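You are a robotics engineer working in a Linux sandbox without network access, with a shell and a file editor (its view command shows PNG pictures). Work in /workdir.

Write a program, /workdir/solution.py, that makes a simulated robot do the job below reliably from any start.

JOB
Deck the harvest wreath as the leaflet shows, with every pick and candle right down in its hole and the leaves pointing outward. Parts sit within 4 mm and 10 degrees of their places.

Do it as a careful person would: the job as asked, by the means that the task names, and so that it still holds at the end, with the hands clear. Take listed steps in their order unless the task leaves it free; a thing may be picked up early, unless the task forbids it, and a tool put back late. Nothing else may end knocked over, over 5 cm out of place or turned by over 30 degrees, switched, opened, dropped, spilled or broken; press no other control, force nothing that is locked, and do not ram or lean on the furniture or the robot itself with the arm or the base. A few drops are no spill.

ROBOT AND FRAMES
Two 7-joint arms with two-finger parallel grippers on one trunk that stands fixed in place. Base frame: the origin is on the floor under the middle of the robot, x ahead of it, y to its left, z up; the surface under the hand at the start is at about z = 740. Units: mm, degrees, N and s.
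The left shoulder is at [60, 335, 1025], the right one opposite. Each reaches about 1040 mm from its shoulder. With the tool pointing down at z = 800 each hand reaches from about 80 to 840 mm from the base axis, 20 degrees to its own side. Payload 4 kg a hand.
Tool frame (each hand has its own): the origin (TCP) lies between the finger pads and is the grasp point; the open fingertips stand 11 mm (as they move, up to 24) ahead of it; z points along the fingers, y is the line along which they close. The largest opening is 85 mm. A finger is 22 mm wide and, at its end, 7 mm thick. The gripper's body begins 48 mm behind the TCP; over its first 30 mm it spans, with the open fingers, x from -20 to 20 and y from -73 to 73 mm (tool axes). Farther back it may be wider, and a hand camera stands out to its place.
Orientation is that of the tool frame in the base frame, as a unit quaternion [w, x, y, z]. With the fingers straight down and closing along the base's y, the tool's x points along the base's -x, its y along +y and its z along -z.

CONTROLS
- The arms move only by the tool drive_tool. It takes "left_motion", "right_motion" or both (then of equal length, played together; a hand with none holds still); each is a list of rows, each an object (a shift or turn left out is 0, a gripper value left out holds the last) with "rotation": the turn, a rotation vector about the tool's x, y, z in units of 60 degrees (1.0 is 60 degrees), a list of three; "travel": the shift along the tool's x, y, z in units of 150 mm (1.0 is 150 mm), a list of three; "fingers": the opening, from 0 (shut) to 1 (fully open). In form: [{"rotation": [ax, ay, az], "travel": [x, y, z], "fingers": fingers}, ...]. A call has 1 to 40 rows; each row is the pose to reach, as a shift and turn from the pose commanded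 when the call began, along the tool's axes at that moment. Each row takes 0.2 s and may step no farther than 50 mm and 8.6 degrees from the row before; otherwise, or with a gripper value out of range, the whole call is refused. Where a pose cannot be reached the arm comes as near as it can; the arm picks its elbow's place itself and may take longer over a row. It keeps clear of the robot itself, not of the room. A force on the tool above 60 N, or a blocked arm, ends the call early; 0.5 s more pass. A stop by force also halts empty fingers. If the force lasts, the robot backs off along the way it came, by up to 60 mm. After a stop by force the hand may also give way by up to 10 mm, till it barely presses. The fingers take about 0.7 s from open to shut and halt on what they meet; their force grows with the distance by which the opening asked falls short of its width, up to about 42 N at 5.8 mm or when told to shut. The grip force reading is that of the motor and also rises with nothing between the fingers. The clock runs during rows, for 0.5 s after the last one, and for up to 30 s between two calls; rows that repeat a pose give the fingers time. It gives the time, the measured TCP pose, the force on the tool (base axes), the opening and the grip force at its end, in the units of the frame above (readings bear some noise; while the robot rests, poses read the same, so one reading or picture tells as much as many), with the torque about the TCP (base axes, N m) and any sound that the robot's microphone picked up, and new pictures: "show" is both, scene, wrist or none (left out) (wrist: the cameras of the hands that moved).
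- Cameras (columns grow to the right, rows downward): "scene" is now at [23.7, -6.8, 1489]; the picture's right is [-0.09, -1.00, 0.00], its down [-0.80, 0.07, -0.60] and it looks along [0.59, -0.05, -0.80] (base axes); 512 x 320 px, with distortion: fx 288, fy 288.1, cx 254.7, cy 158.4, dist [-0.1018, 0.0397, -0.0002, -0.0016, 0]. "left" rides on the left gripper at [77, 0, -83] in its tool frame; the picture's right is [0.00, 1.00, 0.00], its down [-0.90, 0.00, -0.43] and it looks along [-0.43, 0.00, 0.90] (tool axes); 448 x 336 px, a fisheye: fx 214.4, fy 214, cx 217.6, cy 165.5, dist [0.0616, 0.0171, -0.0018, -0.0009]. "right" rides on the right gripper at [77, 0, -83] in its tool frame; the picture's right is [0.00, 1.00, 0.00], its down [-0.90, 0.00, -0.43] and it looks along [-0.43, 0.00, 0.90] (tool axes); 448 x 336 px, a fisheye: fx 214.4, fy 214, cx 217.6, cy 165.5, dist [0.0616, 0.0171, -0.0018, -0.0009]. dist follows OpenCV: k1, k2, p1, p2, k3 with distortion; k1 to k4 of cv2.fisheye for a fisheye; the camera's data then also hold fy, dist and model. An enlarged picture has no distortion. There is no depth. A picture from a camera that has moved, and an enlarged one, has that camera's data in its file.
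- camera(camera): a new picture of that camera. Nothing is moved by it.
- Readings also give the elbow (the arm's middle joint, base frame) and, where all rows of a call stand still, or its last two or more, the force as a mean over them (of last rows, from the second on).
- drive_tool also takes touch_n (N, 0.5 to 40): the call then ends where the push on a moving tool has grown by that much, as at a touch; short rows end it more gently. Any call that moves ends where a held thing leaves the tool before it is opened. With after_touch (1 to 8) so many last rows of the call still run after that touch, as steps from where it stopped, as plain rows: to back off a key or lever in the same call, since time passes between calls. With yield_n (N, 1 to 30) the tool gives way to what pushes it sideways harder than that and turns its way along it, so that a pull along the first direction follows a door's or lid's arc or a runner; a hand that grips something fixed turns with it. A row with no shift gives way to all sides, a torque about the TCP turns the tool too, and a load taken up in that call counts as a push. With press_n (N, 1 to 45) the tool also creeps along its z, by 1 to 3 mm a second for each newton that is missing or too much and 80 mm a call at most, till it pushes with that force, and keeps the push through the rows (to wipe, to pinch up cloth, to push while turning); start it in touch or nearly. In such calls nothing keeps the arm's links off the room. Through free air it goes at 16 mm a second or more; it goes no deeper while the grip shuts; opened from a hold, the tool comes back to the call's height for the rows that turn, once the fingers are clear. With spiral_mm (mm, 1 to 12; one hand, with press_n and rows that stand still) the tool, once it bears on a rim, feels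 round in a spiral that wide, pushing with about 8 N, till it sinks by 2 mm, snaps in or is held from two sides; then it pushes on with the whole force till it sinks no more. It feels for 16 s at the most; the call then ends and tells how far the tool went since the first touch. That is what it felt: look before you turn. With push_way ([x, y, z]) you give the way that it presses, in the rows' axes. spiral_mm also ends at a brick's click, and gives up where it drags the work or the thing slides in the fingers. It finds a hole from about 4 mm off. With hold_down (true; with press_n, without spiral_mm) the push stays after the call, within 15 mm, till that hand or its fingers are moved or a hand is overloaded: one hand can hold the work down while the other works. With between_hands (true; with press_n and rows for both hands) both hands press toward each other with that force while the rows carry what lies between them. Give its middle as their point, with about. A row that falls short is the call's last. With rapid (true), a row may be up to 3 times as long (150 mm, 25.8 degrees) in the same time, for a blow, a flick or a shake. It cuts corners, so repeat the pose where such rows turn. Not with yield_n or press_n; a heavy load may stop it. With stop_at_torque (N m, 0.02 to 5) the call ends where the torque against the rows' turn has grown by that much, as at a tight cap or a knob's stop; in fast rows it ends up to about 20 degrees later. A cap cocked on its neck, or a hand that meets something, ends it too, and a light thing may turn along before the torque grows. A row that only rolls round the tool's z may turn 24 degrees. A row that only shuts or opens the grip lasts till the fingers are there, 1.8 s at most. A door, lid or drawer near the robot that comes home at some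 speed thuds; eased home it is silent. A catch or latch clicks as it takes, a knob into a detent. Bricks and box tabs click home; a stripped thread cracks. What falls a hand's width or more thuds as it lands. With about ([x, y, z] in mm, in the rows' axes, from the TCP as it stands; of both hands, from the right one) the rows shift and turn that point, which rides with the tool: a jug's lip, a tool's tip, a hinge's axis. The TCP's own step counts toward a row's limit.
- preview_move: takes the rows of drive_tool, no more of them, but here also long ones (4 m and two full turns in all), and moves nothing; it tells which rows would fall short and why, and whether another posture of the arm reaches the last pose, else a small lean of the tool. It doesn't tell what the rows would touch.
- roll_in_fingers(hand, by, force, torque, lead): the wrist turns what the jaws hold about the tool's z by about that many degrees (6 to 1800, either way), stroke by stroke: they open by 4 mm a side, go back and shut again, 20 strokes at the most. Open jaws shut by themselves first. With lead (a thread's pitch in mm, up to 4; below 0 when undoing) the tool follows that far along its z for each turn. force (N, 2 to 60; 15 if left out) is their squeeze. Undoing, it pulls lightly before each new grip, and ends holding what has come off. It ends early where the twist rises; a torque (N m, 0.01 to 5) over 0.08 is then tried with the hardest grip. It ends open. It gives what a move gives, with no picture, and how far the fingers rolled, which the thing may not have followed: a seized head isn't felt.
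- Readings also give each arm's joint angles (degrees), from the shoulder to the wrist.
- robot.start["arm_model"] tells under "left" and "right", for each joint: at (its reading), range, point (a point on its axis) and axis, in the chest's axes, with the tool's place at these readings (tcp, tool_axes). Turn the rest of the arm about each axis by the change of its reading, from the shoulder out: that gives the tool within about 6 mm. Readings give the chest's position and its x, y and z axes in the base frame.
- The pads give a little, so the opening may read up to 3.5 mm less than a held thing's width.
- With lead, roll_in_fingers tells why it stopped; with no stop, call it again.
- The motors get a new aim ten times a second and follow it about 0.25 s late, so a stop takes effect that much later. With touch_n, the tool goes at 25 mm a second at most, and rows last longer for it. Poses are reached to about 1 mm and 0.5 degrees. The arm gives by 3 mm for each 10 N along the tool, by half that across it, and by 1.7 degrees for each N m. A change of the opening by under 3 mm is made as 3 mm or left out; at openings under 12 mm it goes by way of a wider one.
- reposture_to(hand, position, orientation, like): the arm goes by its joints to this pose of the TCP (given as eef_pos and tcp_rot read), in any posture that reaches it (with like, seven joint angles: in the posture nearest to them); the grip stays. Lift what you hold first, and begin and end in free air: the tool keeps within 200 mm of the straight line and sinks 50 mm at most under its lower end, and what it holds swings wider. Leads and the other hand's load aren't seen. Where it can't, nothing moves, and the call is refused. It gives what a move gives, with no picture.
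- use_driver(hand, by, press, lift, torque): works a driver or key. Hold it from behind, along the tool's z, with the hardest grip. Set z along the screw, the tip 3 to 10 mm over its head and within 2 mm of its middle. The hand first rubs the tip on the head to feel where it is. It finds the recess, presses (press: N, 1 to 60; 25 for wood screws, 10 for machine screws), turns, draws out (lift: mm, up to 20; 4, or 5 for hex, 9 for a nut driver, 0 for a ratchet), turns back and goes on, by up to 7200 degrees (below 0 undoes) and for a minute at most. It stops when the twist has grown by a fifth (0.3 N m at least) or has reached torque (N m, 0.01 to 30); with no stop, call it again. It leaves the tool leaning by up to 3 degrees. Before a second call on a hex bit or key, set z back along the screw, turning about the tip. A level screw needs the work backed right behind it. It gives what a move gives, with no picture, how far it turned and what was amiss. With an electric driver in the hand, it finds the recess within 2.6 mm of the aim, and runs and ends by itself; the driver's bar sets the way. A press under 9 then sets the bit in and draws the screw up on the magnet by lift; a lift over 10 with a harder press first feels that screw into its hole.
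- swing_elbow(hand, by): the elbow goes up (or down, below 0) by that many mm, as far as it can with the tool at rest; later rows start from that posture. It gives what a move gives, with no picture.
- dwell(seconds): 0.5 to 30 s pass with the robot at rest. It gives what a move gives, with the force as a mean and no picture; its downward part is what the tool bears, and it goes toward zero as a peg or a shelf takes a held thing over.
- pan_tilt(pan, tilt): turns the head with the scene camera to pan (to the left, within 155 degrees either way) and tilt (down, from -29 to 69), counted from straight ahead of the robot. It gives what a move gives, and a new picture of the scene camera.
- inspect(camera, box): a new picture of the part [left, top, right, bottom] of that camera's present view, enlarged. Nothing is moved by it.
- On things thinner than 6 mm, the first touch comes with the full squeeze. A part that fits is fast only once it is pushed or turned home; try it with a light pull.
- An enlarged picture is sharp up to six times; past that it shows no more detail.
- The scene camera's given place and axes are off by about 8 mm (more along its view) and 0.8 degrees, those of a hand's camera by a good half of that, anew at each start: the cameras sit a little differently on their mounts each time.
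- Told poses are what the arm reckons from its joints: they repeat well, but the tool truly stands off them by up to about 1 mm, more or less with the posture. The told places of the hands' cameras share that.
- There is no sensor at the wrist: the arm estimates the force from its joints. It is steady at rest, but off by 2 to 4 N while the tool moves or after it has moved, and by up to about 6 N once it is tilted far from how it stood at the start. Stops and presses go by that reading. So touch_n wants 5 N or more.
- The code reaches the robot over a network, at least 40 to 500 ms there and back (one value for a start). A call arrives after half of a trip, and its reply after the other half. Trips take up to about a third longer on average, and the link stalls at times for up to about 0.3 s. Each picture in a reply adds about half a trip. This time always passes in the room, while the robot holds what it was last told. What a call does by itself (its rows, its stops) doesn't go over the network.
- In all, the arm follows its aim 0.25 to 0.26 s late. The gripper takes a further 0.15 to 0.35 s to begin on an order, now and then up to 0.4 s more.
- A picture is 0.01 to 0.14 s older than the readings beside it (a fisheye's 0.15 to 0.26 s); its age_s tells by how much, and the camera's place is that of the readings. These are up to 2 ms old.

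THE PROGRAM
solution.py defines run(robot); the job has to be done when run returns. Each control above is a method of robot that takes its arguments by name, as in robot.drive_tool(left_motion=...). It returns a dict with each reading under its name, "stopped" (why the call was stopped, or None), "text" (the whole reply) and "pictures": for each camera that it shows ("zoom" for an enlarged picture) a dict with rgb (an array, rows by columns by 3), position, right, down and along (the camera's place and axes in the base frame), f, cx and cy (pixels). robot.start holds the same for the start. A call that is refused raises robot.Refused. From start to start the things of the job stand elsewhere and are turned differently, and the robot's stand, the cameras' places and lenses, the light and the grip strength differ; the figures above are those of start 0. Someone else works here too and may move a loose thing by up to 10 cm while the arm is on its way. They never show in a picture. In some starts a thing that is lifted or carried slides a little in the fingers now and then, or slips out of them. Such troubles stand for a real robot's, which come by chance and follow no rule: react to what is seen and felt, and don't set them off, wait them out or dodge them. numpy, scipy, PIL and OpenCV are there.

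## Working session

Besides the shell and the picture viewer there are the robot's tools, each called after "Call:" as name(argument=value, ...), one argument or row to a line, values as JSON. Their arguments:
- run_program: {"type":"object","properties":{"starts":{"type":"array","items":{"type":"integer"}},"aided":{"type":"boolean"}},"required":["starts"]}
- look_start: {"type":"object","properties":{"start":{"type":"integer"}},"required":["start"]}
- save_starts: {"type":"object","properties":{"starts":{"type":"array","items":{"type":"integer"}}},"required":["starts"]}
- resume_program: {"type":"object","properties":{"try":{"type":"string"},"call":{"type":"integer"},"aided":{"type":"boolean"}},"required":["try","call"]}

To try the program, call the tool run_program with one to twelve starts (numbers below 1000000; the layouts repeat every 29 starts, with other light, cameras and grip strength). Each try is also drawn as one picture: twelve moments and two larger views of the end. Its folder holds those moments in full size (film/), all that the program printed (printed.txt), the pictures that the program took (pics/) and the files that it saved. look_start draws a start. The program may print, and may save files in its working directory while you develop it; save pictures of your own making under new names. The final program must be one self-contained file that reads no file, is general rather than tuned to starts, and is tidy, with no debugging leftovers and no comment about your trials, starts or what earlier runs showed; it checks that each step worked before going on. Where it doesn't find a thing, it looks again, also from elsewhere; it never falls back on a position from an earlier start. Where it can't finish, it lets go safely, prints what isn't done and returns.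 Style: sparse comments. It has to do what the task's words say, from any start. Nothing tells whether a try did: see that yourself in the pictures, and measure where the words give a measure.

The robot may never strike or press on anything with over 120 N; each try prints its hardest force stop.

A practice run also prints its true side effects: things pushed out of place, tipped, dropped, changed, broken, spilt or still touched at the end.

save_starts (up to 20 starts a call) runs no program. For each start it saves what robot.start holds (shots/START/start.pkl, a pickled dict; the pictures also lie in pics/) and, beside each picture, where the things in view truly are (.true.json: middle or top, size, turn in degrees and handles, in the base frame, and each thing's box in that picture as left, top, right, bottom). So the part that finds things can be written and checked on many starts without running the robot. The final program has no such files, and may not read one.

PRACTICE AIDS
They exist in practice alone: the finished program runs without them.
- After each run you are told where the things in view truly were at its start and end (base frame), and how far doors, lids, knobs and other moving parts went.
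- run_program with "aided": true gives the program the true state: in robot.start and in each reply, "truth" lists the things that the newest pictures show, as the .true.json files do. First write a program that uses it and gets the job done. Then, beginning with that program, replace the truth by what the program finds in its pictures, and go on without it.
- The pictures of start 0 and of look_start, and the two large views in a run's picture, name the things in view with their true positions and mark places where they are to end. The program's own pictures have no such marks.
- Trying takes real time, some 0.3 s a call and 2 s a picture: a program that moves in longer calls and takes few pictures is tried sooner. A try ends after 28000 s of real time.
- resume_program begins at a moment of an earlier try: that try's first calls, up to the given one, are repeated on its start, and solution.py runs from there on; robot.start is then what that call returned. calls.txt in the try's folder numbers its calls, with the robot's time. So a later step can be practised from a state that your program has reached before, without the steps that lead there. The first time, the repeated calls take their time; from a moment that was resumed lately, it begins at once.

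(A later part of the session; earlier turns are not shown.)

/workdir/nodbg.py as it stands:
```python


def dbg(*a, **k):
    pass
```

Call:
run_program(
  starts=[79,80,81,82,83,84,85,86,87],
  aided=true,
)

```text
start 79: the program ran to its end; ended at 1037 s after 516 calls; force stops 0; side effects: none; picture: runs/018_start79/film.png
truly, at the start (base frame, mm): vine wreath ring middle [705.0, -15.0, 762.0], turned -90.0 degrees; beeswax candle middle [745.0, 260.0, 792.0], turned -90.0 degrees; red leaf pick middle [575.0, 246.0, 760.0], turned -65.0 degrees; orange pumpkin pick middle [524.0, 168.0, 766.0], turned 136.0 degrees; pine cone pick middle [740.0, 175.0, 783.0], turned -90.0 degrees; beeswax candle middle [810.0, 260.0, 792.0], turned -90.0 degrees; yellow leaf pick middle [661.0, 281.0, 763.0], turned 124.0 degrees; white pumpkin pick middle [670.0, 175.0, 777.0], turned -90.0 degrees; pine cone pick middle [810.0, 175.0, 783.0], turned -90.0 degrees; beeswax candle middle [745.0, -290.0, 792.0], turned -90.0 degrees; red leaf pick middle [635.0, -298.0, 763.0], turned -42.0 degrees; orange pumpkin pick middle [550.0, -225.0, 766.0], turned 163.0 degrees; pine cone pick middle [740.0, -205.0, 783.0], turned -90.0 degrees; beeswax candle middle [810.0, -290.0, 792.0], turned -90.0 degrees; yellow leaf pick middle [653.0, -385.0, 745.0], turned 64.0 degrees; white pumpkin pick middle [670.0, -205.0, 777.0], turned -90.0 degrees
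truly, at the end (base frame, mm): vine wreath ring middle [705.0, -15.0, 762.0], turned -90.0 degrees; beeswax candle middle [632.0, 57.0, 797.0], turned -167.0 degrees; red leaf pick middle [595.0, 31.0, 785.0], turned 69.0 degrees; orange pumpkin pick middle [603.0, -15.0, 783.0], turned -111.0 degrees; pine cone pick middle [666.0, 80.0, 789.0], turned -81.0 degrees; beeswax candle middle [777.0, 58.0, 797.0], turned -109.0 degrees; yellow leaf pick middle [660.0, -127.0, 784.0], turned 160.0 degrees; white pumpkin pick middle [705.0, 87.0, 783.0], turned 173.0 degrees; pine cone pick middle [800.0, 24.0, 789.0], turned -124.0 degrees; beeswax candle middle [634.0, -87.0, 797.0], turned -160.0 degrees; red leaf pick middle [816.0, -61.0, 785.0], turned -114.0 degrees; orange pumpkin pick middle [807.0, -14.0, 783.0], turned 176.0 degrees; pine cone pick middle [744.0, -109.0, 789.0], turned -79.0 degrees; beeswax candle middle [777.0, -86.0, 797.0], turned -78.0 degrees; yellow leaf pick middle [751.0, 96.0, 785.0], turned -23.0 degrees; white pumpkin pick middle [706.0, -117.0, 783.0], turned 11.0 degrees
The wreath is decked.

start 80: the program ran to its end; ended at 1002 s after 554 calls; force stops 0; side effects: none; picture: runs/018_start80/film.png
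truly, at the start (base frame, mm): vine wreath ring middle [605.0, -115.0, 762.0], turned -90.0 degrees; beeswax candle middle [645.0, 160.0, 792.0], turned -90.0 degrees; red leaf pick middle [457.0, 169.0, 749.0], turned -29.0 degrees; orange pumpkin pick middle [467.0, 59.0, 765.0], turned 167.0 degrees; pine cone pick middle [640.0, 75.0, 783.0], turned -90.0 degrees; beeswax candle middle [710.0, 160.0, 792.0], turned -90.0 degrees; yellow leaf pick middle [560.0, 144.0, 763.0], turned 73.0 degrees; white pumpkin pick middle [570.0, 75.0, 777.0], turned -90.0 degrees; pine cone pick middle [710.0, 75.0, 783.0], turned -90.0 degrees; beeswax candle middle [645.0, -390.0, 792.0], turned -90.0 degrees; red leaf pick middle [441.0, -422.0, 755.0], turned -144.0 degrees; orange pumpkin pick middle [416.0, -230.0, 766.0], turned -72.0 degrees; pine cone pick middle [640.0, -305.0, 783.0], turned -90.0 degrees; beeswax candle middle [710.0, -390.0, 792.0], turned -90.0 degrees; yellow leaf pick middle [552.0, -443.0, 750.0], turned -167.0 degrees; white pumpkin pick middle [570.0, -305.0, 777.0], turned -90.0 degrees
truly, at the end (base frame, mm): vine wreath ring middle [605.0, -115.0, 762.0], turned -90.0 degrees; beeswax candle middle [533.0, -42.0, 797.0], turned 30.0 degrees; red leaf pick middle [494.0, -68.0, 785.0], turned 66.0 degrees; orange pumpkin pick middle [503.0, -115.0, 783.0], turned 87.0 degrees; pine cone pick middle [566.0, -20.0, 789.0], turned 24.0 degrees; beeswax candle middle [677.0, -42.0, 797.0], turned -69.0 degrees; yellow leaf pick middle [652.0, -3.0, 784.0], turned -25.0 degrees; white pumpkin pick middle [604.0, -13.0, 783.0], turned -47.0 degrees; pine cone pick middle [699.0, -76.0, 789.0], turned -105.0 degrees; beeswax candle middle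 [533.0, -186.0, 797.0], turned 138.0 degrees; red leaf pick middle [716.0, -160.0, 785.0], turned -112.0 degrees; orange pumpkin pick middle [707.0, -114.0, 783.0], turned -70.0 degrees; pine cone pick middle [644.0, -208.0, 789.0], turned -115.0 degrees; beeswax candle middle [678.0, -187.0, 797.0], turned -80.0 degrees; yellow leaf pick middle [559.0, -225.0, 785.0], turned 156.0 degrees; white pumpkin pick middle [606.0, -217.0, 783.0], turned -61.0 degrees
Trying again, as the yellow leaf slipped.
The wreath is decked.

start 81: the program ran to its end; ended at 932 s after 491 calls; force stops 0; side effects: none; picture: runs/018_start81/film.png
truly, at the start (base frame, mm): vine wreath ring middle [672.0, -32.0, 762.0], turned 179.0 degrees; beeswax candle middle [695.0, 260.0, 792.0], turned -90.0 degrees; red leaf pick middle [456.0, 290.0, 745.0], turned 36.0 degrees; orange pumpkin pick middle [560.0, 194.0, 777.0], turned 173.0 degrees; pine cone pick middle [690.0, 175.0, 783.0], turned -90.0 degrees; beeswax candle middle [760.0, 260.0, 792.0], turned -90.0 degrees; yellow leaf pick middle [620.0, 278.0, 779.0], turned 0.0 degrees; white pumpkin pick middle [620.0, 175.0, 777.0], turned -90.0 degrees; pine cone pick middle [760.0, 175.0, 783.0], turned -90.0 degrees; beeswax candle middle [695.0, -290.0, 792.0], turned -90.0 degrees; red leaf pick middle [525.0, -347.0, 749.0], turned 17.0 degrees; orange pumpkin pick middle [521.0, -230.0, 775.0], turned -51.0 degrees; pine cone pick middle [690.0, -205.0, 783.0], turned -90.0 degrees; beeswax candle middle [760.0, -290.0, 792.0], turned -90.0 degrees; yellow leaf pick middle [635.0, -392.0, 745.0], turned -118.0 degrees; white pumpkin pick middle [620.0, -205.0, 777.0], turned -90.0 degrees
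truly, at the end (base frame, mm): vine wreath ring middle [672.0, -32.0, 762.0], turned 179.0 degrees; beeswax candle middle [602.0, 42.0, 797.0], turned 1.0 degrees; red leaf pick middle [782.0, -81.0, 784.0], turned -116.0 degrees; orange pumpkin pick middle [570.0, -30.0, 783.0], turned 131.0 degrees; pine cone pick middle [635.0, 64.0, 789.0], turned 24.0 degrees; beeswax candle middle [746.0, 38.0, 797.0], turned -118.0 degrees; yellow leaf pick middle [720.0, 79.0, 784.0], turned -22.0 degrees; white pumpkin pick middle [674.0, 70.0, 783.0], turned -68.0 degrees; pine cone pick middle [767.0, 5.0, 789.0], turned -92.0 degrees; beeswax candle middle [598.0, -102.0, 797.0], turned -16.0 degrees; red leaf pick middle [561.0, 17.0, 784.0], turned 67.0 degrees; orange pumpkin pick middle [774.0, -33.0, 783.0], turned 8.0 degrees; pine cone pick middle [577.0, -68.0, 789.0], turned -36.0 degrees; beeswax candle middle [743.0, -105.0, 797.0], turned -66.0 degrees; yellow leaf pick middle [623.0, -142.0, 784.0], turned 155.0 degrees; white pumpkin pick middle [670.0, -134.0, 783.0], turned 4.0 degrees
The wreath is decked.

start 82: the program ran to its end; ended at 934 s after 491 calls; force stops 0; side effects: none; picture: runs/018_start82/film.png
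truly, at the start (base frame, mm): vine wreath ring middle [609.0, -67.0, 762.0], turned -92.0 degrees; beeswax candle middle [658.0, 207.0, 792.0], turned -92.0 degrees; red leaf pick middle [478.0, 247.0, 750.0], turned 20.0 degrees; orange pumpkin pick middle [413.0, 120.0, 766.0], turned -64.0 degrees; pine cone pick middle [650.0, 122.0, 783.0], turned -92.0 degrees; beeswax candle middle [723.0, 205.0, 792.0], turned -92.0 degrees; yellow leaf pick middle [583.0, 227.0, 779.0], turned -2.0 degrees; white pumpkin pick middle [580.0, 124.0, 777.0], turned -92.0 degrees; pine cone pick middle [720.0, 120.0, 783.0], turned -92.0 degrees; beeswax candle middle [641.0, -343.0, 792.0], turned -92.0 degrees; red leaf pick middle [459.0, -319.0, 749.0], turned -25.0 degrees; orange pumpkin pick middle [412.0, -189.0, 766.0], turned -171.0 degrees; pine cone pick middle [638.0, -258.0, 783.0], turned -92.0 degrees; beeswax candle middle [706.0, -345.0, 792.0], turned -92.0 degrees; yellow leaf pick middle [524.0, -401.0, 750.0], turned 126.0 degrees; white pumpkin pick middle [568.0, -256.0, 777.0], turned -92.0 degrees
truly, at the end (base frame, mm): vine wreath ring middle [609.0, -67.0, 762.0], turned -92.0 degrees; beeswax candle middle [539.0, 8.0, 797.0], turned -94.0 degrees; red leaf pick middle [719.0, -117.0, 784.0], turned -115.0 degrees; orange pumpkin pick middle [507.0, -64.0, 783.0], turned -144.0 degrees; pine cone pick middle [705.0, -31.0, 789.0], turned -97.0 degrees; beeswax candle middle [683.0, 3.0, 797.0], turned -40.0 degrees; yellow leaf pick middle [660.0, 43.0, 784.0], turned -28.0 degrees; white pumpkin pick middle [612.0, 35.0, 783.0], turned 5.0 degrees; pine cone pick middle [573.0, 28.0, 789.0], turned -71.0 degrees; beeswax candle middle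 [535.0, -137.0, 797.0], turned 103.0 degrees; red leaf pick middle [499.0, -17.0, 784.0], turned 65.0 degrees; orange pumpkin pick middle [711.0, -70.0, 783.0], turned 157.0 degrees; pine cone pick middle [646.0, -162.0, 789.0], turned -107.0 degrees; beeswax candle middle [679.0, -141.0, 797.0], turned -128.0 degrees; yellow leaf pick middle [559.0, -176.0, 785.0], turned 153.0 degrees; white pumpkin pick middle [607.0, -169.0, 783.0], turned 10.0 degrees
The wreath is decked.

start 83: the program ran to its end; ended at 1159 s after 582 calls; force stops 0; side effects: none; picture: runs/018_start83/film.png
truly, at the start (base frame, mm): vine wreath ring middle [605.0, -65.0, 762.0], turned -90.0 degrees; beeswax candle middle [645.0, 210.0, 792.0], turned -90.0 degrees; red leaf pick middle [414.0, 256.0, 745.0], turned 23.0 degrees; orange pumpkin pick middle [418.0, 107.0, 766.0], turned 156.0 degrees; pine cone pick middle [640.0, 125.0, 783.0], turned -90.0 degrees; beeswax candle middle [710.0, 210.0, 792.0], turned -90.0 degrees; yellow leaf pick middle [570.0, 228.0, 779.0], turned 0.0 degrees; white pumpkin pick middle [559.0, 154.0, 775.0], turned 150.0 degrees; pine cone pick middle [710.0, 125.0, 783.0], turned -90.0 degrees; beeswax candle middle [645.0, -340.0, 792.0], turned -90.0 degrees; red leaf pick middle [420.0, -430.0, 745.0], turned 180.0 degrees; orange pumpkin pick middle [459.0, -314.0, 766.0], turned -172.0 degrees; pine cone pick middle [640.0, -255.0, 783.0], turned -90.0 degrees; beeswax candle middle [710.0, -340.0, 792.0], turned -90.0 degrees; yellow leaf pick middle [572.0, -432.0, 755.0], turned -45.0 degrees; white pumpkin pick middle [570.0, -255.0, 777.0], turned -90.0 degrees
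truly, at the end (base frame, mm): vine wreath ring middle [605.0, -65.0, 762.0], turned -90.0 degrees; beeswax candle middle [678.0, 7.0, 797.0], turned -150.0 degrees; red leaf pick middle [716.0, -111.0, 785.0], turned -113.0 degrees; orange pumpkin pick middle [503.0, -65.0, 783.0], turned 136.0 degrees; pine cone pick middle [699.0, -26.0, 789.0], turned -166.0 degrees; beeswax candle middle [532.0, 7.0, 797.0], turned -132.0 degrees; yellow leaf pick middle [652.0, 47.0, 784.0], turned -25.0 degrees; white pumpkin pick middle [604.0, 38.0, 783.0], turned -116.0 degrees; pine cone pick middle [566.0, 30.0, 789.0], turned 65.0 degrees; beeswax candle middle [533.0, -136.0, 797.0], turned -62.0 degrees; red leaf pick middle [494.0, -18.0, 784.0], turned 66.0 degrees; orange pumpkin pick middle [707.0, -64.0, 783.0], turned -176.0 degrees; pine cone pick middle [511.0, -104.0, 789.0], turned -36.0 degrees; beeswax candle middle [678.0, -137.0, 797.0], turned -71.0 degrees; yellow leaf pick middle [559.0, -176.0, 785.0], turned 158.0 degrees; white pumpkin pick middle [605.0, -166.0, 783.0], turned -167.0 degrees
The wreath is decked.

start 84: the program ran to its end; ended at 1033 s after 518 calls; force stops 0; side effects: none; picture: runs/018_start84/film.png
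truly, at the start (base frame, mm): vine wreath ring middle [605.0, -15.0, 762.0], turned -90.0 degrees; beeswax candle middle [645.0, 260.0, 792.0], turned -90.0 degrees; red leaf pick middle [489.0, 211.0, 763.0], turned -141.0 degrees; orange pumpkin pick middle [435.0, 121.0, 766.0], turned 161.0 degrees; pine cone pick middle [640.0, 175.0, 783.0], turned -90.0 degrees; beeswax candle middle [710.0, 260.0, 792.0], turned -90.0 degrees; yellow leaf pick middle [570.0, 278.0, 779.0], turned 0.0 degrees; white pumpkin pick middle [558.0, 204.0, 775.0], turned 11.0 degrees; pine cone pick middle [710.0, 175.0, 783.0], turned -90.0 degrees; beeswax candle middle [645.0, -290.0, 792.0], turned -90.0 degrees; red leaf pick middle [416.0, -364.0, 745.0], turned -168.0 degrees; orange pumpkin pick middle [446.0, -239.0, 766.0], turned -59.0 degrees; pine cone pick middle [640.0, -205.0, 783.0], turned -90.0 degrees; beeswax candle middle [710.0, -290.0, 792.0], turned -90.0 degrees; yellow leaf pick middle [552.0, -386.0, 745.0], turned -64.0 degrees; white pumpkin pick middle [568.0, -232.0, 775.0], turned -40.0 degrees
truly, at the end (base frame, mm): vine wreath ring middle [627.0, 5.0, 762.0], turned -90.0 degrees; beeswax candle middle [699.0, 77.0, 797.0], turned -133.0 degrees; red leaf pick middle [738.0, -41.0, 785.0], turned -112.0 degrees; orange pumpkin pick middle [525.0, 5.0, 783.0], turned -84.0 degrees; pine cone pick middle [721.0, 45.0, 789.0], turned -51.0 degrees; beeswax candle middle [555.0, 78.0, 797.0], turned -76.0 degrees; yellow leaf pick middle [580.0, -106.0, 784.0], turned 156.0 degrees; white pumpkin pick middle [626.0, 108.0, 783.0], turned 102.0 degrees; pine cone pick middle [588.0, 100.0, 789.0], turned 24.0 degrees; beeswax candle middle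 [555.0, -66.0, 797.0], turned -10.0 degrees; red leaf pick middle [515.0, 51.0, 784.0], turned 68.0 degrees; orange pumpkin pick middle [729.0, 6.0, 783.0], turned -18.0 degrees; pine cone pick middle [532.0, -33.0, 789.0], turned -36.0 degrees; beeswax candle middle [700.0, -67.0, 797.0], turned -80.0 degrees; yellow leaf pick middle [673.0, 116.0, 785.0], turned -24.0 degrees; white pumpkin pick middle [627.0, -97.0, 783.0], turned 73.0 degrees
The wreath is decked.

start 85: the program ran to its end; ended at 901 s after 512 calls; force stops 0; side effects: none; picture: runs/018_start85/film.png
truly, at the start (base frame, mm): vine wreath ring middle [620.0, -2.0, 762.0], turned 178.0 degrees; beeswax candle middle [645.0, 260.0, 792.0], turned -90.0 degrees; red leaf pick middle [412.0, 296.0, 745.0], turned 87.0 degrees; orange pumpkin pick middle [449.0, 172.0, 766.0], turned 105.0 degrees; pine cone pick middle [640.0, 175.0, 783.0], turned -90.0 degrees; beeswax candle middle [710.0, 260.0, 792.0], turned -90.0 degrees; yellow leaf pick middle [559.0, 266.0, 763.0], turned 172.0 degrees; white pumpkin pick middle [570.0, 175.0, 777.0], turned -90.0 degrees; pine cone pick middle [710.0, 175.0, 783.0], turned -90.0 degrees; beeswax candle middle [645.0, -290.0, 792.0], turned -90.0 degrees; red leaf pick middle [435.0, -336.0, 745.0], turned -161.0 degrees; orange pumpkin pick middle [473.0, -207.0, 775.0], turned -74.0 degrees; pine cone pick middle [665.0, -157.0, 765.0], turned -16.0 degrees; beeswax candle middle [710.0, -290.0, 792.0], turned -90.0 degrees; yellow leaf pick middle [537.0, -302.0, 763.0], turned 19.0 degrees; white pumpkin pick middle [570.0, -205.0, 777.0], turned -90.0 degrees
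truly, at the end (base frame, mm): vine wreath ring middle [620.0, -2.0, 762.0], turned 178.0 degrees; beeswax candle middle [550.0, 72.0, 797.0], turned -138.0 degrees; red leaf pick middle [510.0, 47.0, 784.0], turned 66.0 degrees; orange pumpkin pick middle [518.0, 0.0, 783.0], turned 6.0 degrees; pine cone pick middle [716.0, 35.0, 789.0], turned -102.0 degrees; beeswax candle middle [695.0, 68.0, 797.0], turned -104.0 degrees; yellow leaf pick middle [571.0, -112.0, 785.0], turned 157.0 degrees; white pumpkin pick middle [622.0, 100.0, 783.0], turned -6.0 degrees; pine cone pick middle [657.0, -97.0, 789.0], turned -73.0 degrees; beeswax candle middle [545.0, -72.0, 797.0], turned 66.0 degrees; red leaf pick middle [730.0, -52.0, 784.0], turned -115.0 degrees; orange pumpkin pick middle [722.0, -4.0, 783.0], turned -19.0 degrees; pine cone pick middle [583.0, 94.0, 789.0], turned -140.0 degrees; beeswax candle middle [690.0, -77.0, 797.0], turned -99.0 degrees; yellow leaf pick middle [670.0, 108.0, 784.0], turned -25.0 degrees; white pumpkin pick middle [618.0, -104.0, 783.0], turned 54.0 degrees
The wreath is decked.

start 86: the program ran to its end; ended at 1221 s after 677 calls; force stops 0; side effects: none; picture: runs/018_start86/film.png
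truly, at the start (base frame, mm): vine wreath ring middle [605.0, -15.0, 762.0], turned -90.0 degrees; beeswax candle middle [645.0, 260.0, 792.0], turned -90.0 degrees; red leaf pick middle [471.0, 269.0, 758.0], turned -148.0 degrees; orange pumpkin pick middle [425.0, 181.0, 759.0], turned -112.0 degrees; pine cone pick middle [640.0, 175.0, 783.0], turned -90.0 degrees; beeswax candle middle [710.0, 260.0, 792.0], turned -90.0 degrees; yellow leaf pick middle [570.0, 278.0, 779.0], turned 0.0 degrees; white pumpkin pick middle [566.0, 193.0, 777.0], turned -87.0 degrees; pine cone pick middle [757.0, 184.0, 761.0], turned 81.0 degrees; beeswax candle middle [645.0, -290.0, 792.0], turned -90.0 degrees; red leaf pick middle [548.0, -386.0, 745.0], turned -57.0 degrees; orange pumpkin pick middle [441.0, -225.0, 766.0], turned 23.0 degrees; pine cone pick middle [640.0, -205.0, 783.0], turned -90.0 degrees; beeswax candle middle [710.0, -290.0, 792.0], turned -90.0 degrees; yellow leaf pick middle [570.0, -308.0, 779.0], turned -180.0 degrees; white pumpkin pick middle [570.0, -205.0, 777.0], turned -90.0 degrees
truly, at the end (base frame, mm): vine wreath ring middle [605.0, -15.0, 762.0], turned -90.0 degrees; beeswax candle middle [677.0, 58.0, 797.0], turned 26.0 degrees; red leaf pick middle [494.0, 30.0, 785.0], turned 68.0 degrees; orange pumpkin pick middle [707.0, -14.0, 783.0], turned 122.0 degrees; pine cone pick middle [566.0, 79.0, 789.0], turned 23.0 degrees; beeswax candle middle [532.0, 57.0, 797.0], turned -178.0 degrees; yellow leaf pick middle [559.0, -127.0, 784.0], turned 157.0 degrees; white pumpkin pick middle [604.0, 87.0, 783.0], turned 6.0 degrees; pine cone pick middle [699.0, 24.0, 789.0], turned -25.0 degrees; beeswax candle middle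 [533.0, -87.0, 797.0], turned -34.0 degrees; red leaf pick middle [716.0, -61.0, 785.0], turned -113.0 degrees; orange pumpkin pick middle [503.0, -16.0, 783.0], turned -56.0 degrees; pine cone pick middle [511.0, -55.0, 789.0], turned -142.0 degrees; beeswax candle middle [678.0, -87.0, 797.0], turned -14.0 degrees; yellow leaf pick middle [651.0, 95.0, 785.0], turned -23.0 degrees; white pumpkin pick middle [606.0, -117.0, 783.0], turned -126.0 degrees
The wreath is decked.

start 87: the program ran to its end; ended at 1043 s after 545 calls; force stops 0; side effects: none; picture: runs/018_start87/film.png
truly, at the start (base frame, mm): vine wreath ring middle [607.0, -6.0, 762.0], turned -90.0 degrees; beeswax candle middle [646.0, 269.0, 792.0], turned -90.0 degrees; red leaf pick middle [486.0, 261.0, 763.0], turned -33.0 degrees; orange pumpkin pick middle [410.0, 132.0, 766.0], turned -136.0 degrees; pine cone pick middle [641.0, 184.0, 783.0], turned -90.0 degrees; beeswax candle middle [711.0, 270.0, 792.0], turned -90.0 degrees; yellow leaf pick middle [571.0, 287.0, 779.0], turned 0.0 degrees; white pumpkin pick middle [571.0, 184.0, 777.0], turned -90.0 degrees; pine cone pick middle [711.0, 185.0, 783.0], turned -90.0 degrees; beeswax candle middle [647.0, -281.0, 792.0], turned -90.0 degrees; red leaf pick middle [422.0, -371.0, 745.0], turned 179.0 degrees; orange pumpkin pick middle [444.0, -218.0, 766.0], turned -117.0 degrees; pine cone pick middle [642.0, -196.0, 783.0], turned -90.0 degrees; beeswax candle middle [712.0, -280.0, 792.0], turned -90.0 degrees; yellow leaf pick middle [501.0, -357.0, 745.0], turned 98.0 degrees; white pumpkin pick middle [553.0, -151.0, 764.0], turned -178.0 degrees
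truly, at the end (base frame, mm): vine wreath ring middle [607.0, -6.0, 762.0], turned -90.0 degrees; beeswax candle middle [678.0, 67.0, 797.0], turned 36.0 degrees; red leaf pick middle [494.0, 40.0, 784.0], turned 70.0 degrees; orange pumpkin pick middle [504.0, -6.0, 783.0], turned -125.0 degrees; pine cone pick middle [568.0, 89.0, 789.0], turned -77.0 degrees; beeswax candle middle [534.0, 66.0, 797.0], turned -110.0 degrees; yellow leaf pick middle [652.0, 106.0, 784.0], turned -21.0 degrees; white pumpkin pick middle [606.0, 97.0, 783.0], turned -90.0 degrees; pine cone pick middle [701.0, 33.0, 789.0], turned -113.0 degrees; beeswax candle middle [679.0, -78.0, 797.0], turned -85.0 degrees; red leaf pick middle [718.0, -53.0, 784.0], turned -115.0 degrees; orange pumpkin pick middle [709.0, -5.0, 783.0], turned -71.0 degrees; pine cone pick middle [513.0, -45.0, 789.0], turned -37.0 degrees; beeswax candle middle [534.0, -78.0, 797.0], turned 137.0 degrees; yellow leaf pick middle [562.0, -118.0, 784.0], turned 161.0 degrees; white pumpkin pick middle [607.0, -108.0, 783.0], turned 104.0 degrees
The wreath is decked.
```

```bash
cd /workdir; python3 sm.py 018 -v | cut -c1-150 | grep -v "reposture"
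```

```text
79(L21) t1033 pick17 rest1 meas3 miss1 reseat0 trouble0 lost0 | OK  leaves -2/4 2/5 2/1 0/2 dz 1 ring [705.0, -15.0] | The wreath is decked.
      574 v67 f32 insert 9 12.61 [ 2.73 -1.17] [-5.6 0.6 17.2]
80(L22) t1002 pick19 rest2 meas2 miss0 reseat0 trouble1 lost0 | OK  leaves 0/2 -2/2 -2/4 -2/5 dz 1 ring [605.0, -115.0] | The wreath is decked.
      449 v55 f25 rims [11 13 14] [ 5 10 11 13 14] 1.66
      669 v77 f38 stop right stopped in row 8 (right hand): the held thing left the tool; the commanded pose is now the [ 542.25 -444.7
      671 v77 f38 TROUBLE the yellow leaf slipped
81(L23) t929 pick17 rest1 meas2 miss0 reseat0 trouble0 lost0 | OK  leaves -2/5 -2/5 0/5 2/5 dz 1 ring [672.0, -32.0] | The wreath is decked.
82(L24) t932 pick16 rest0 meas2 miss1 reseat0 trouble0 lost0 | OK  leaves 0/5 -2/2 0/4 -4/5 dz 1 ring [609.0, -67.0] | The wreath is decked.
      898 v103 f53 insert 14 6.21 [ 0.28 -0.25] [-3.3 0.9 13.7]
83(L25) t1158 pick18 rest2 meas3 miss0 reseat0 trouble0 lost0 | OK  leaves 0/4 0/4 -2/5 -2/4 dz 1 ring [605.0, -65.0] | The wreath is decked.
      761 v77 f40 rims [5] [5 6] 1.93
84(L26) t1030 pick17 rest1 meas4 miss0 reseat0 trouble0 lost1 | OK  leaves 0/4 -2/5 0/5 -2/3 dz 1 ring [627.0, 5.0] | The wreath is decked.
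      203 v25 f4 rims [ 5 6 7 8 9 10] []
      208 v26 f4 ring at [627.04 5.32 775.4 ] [ 0 1 2 3 4 5 7 8 9 10 11 12 13 14 15]
85(L27) t900 pick17 rest1 meas2 miss0 reseat0 trouble2 lost0 | OK  leaves 0/5 2/4 0/5 0/5 dz 1 ring [620.0, -2.0] | The wreath is decked.
      493 v59 f26 rims [ 1 2 15] [ 1 2 14 15] 1.67
      535 v65 f31 TROUBLE the right arm has no clear way
      535 v65 f31 TROUBLE the right arm has no clear way
86(L28) t1220 pick21 rest5 meas4 miss0 reseat0 trouble0 lost0 | OK  leaves 0/2 0/5 0/2 0/2 dz 1 ring [605.0, -15.0] | The wreath is decked.
      687 v89 f34 rims [ 5 6 13 14 15] [13 14 15] 2.32
      687 v90 f35 own 0.56 0.15 0.46 [-0.15 -0.37 -0.01]
      755 v99 f40 rims [ 1 2 5 6 9 13 14] [ 1 2 9 10 13 14] 2.05
87(L0) t1040 pick17 rest1 meas5 miss2 reseat0 trouble0 lost0 | OK  leaves -2/5 4/5 2/5 2/5 dz 1 ring [607.0, -6.0] | The wreath is decked.
      346 v44 f20 insert 4 14.14 [0.36 0.14] [ 0.1 -1.6 0.8]
      827 v98 f52 insert 2 15.62 [ 0.41 -0.77] [-1.2 0.8 0.8]
      904 v106 f58 rims [6] [6] 1.53
```

View /workdir/runs/018_start84/film.png

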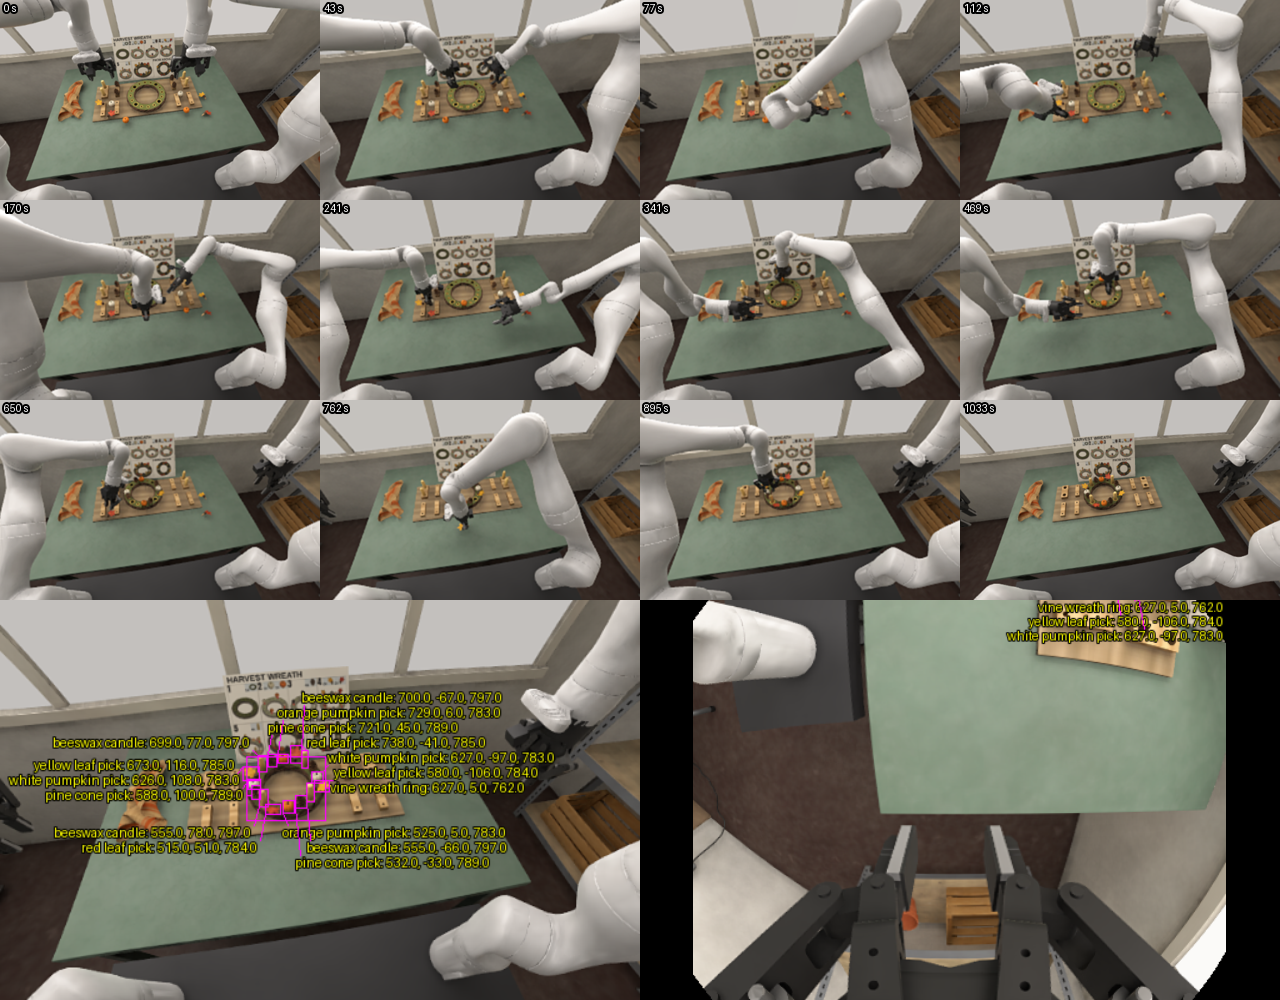

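```bash
cd /workdir; ls; wc -l src/*; cat build.sh
```

```text
a2.py
a_tmp.py
build.sh
cal0.py
cal0_keep.pkl
cal_start0.pkl
colours0.pkl
dev.py
e1.py
e2.py
e3.py
e4.py
e_tmp.py
ed.py
ev.py
fits.pkl
gv.py
ld.py
lib.py
lib0.py
montage.py
nodbg.py
off.py
pics
runs
sf.py
shots
show.sh
showlog.py
sm.py
solution.py
src
src_v1
src_v2
src_v3
start0
t.py
t2.py
t3.py
t4.py
tab.py
tp.py
v
  418 src/s1_geom.py
  227 src/s2_ring.py
  240 src/s3_parts.py
  319 src/s4_arm.py
  164 src/s5_plan.py
  177 src/s6_setup.py
  305 src/s7_job.py
 1850 total
#!/bin/bash
cd /workdir; cat src/s*.py > /tmp/src.py; cat /tmp/src.py nodbg.py > lib.py; cat /tmp/src.py "$@" > solution.py
```

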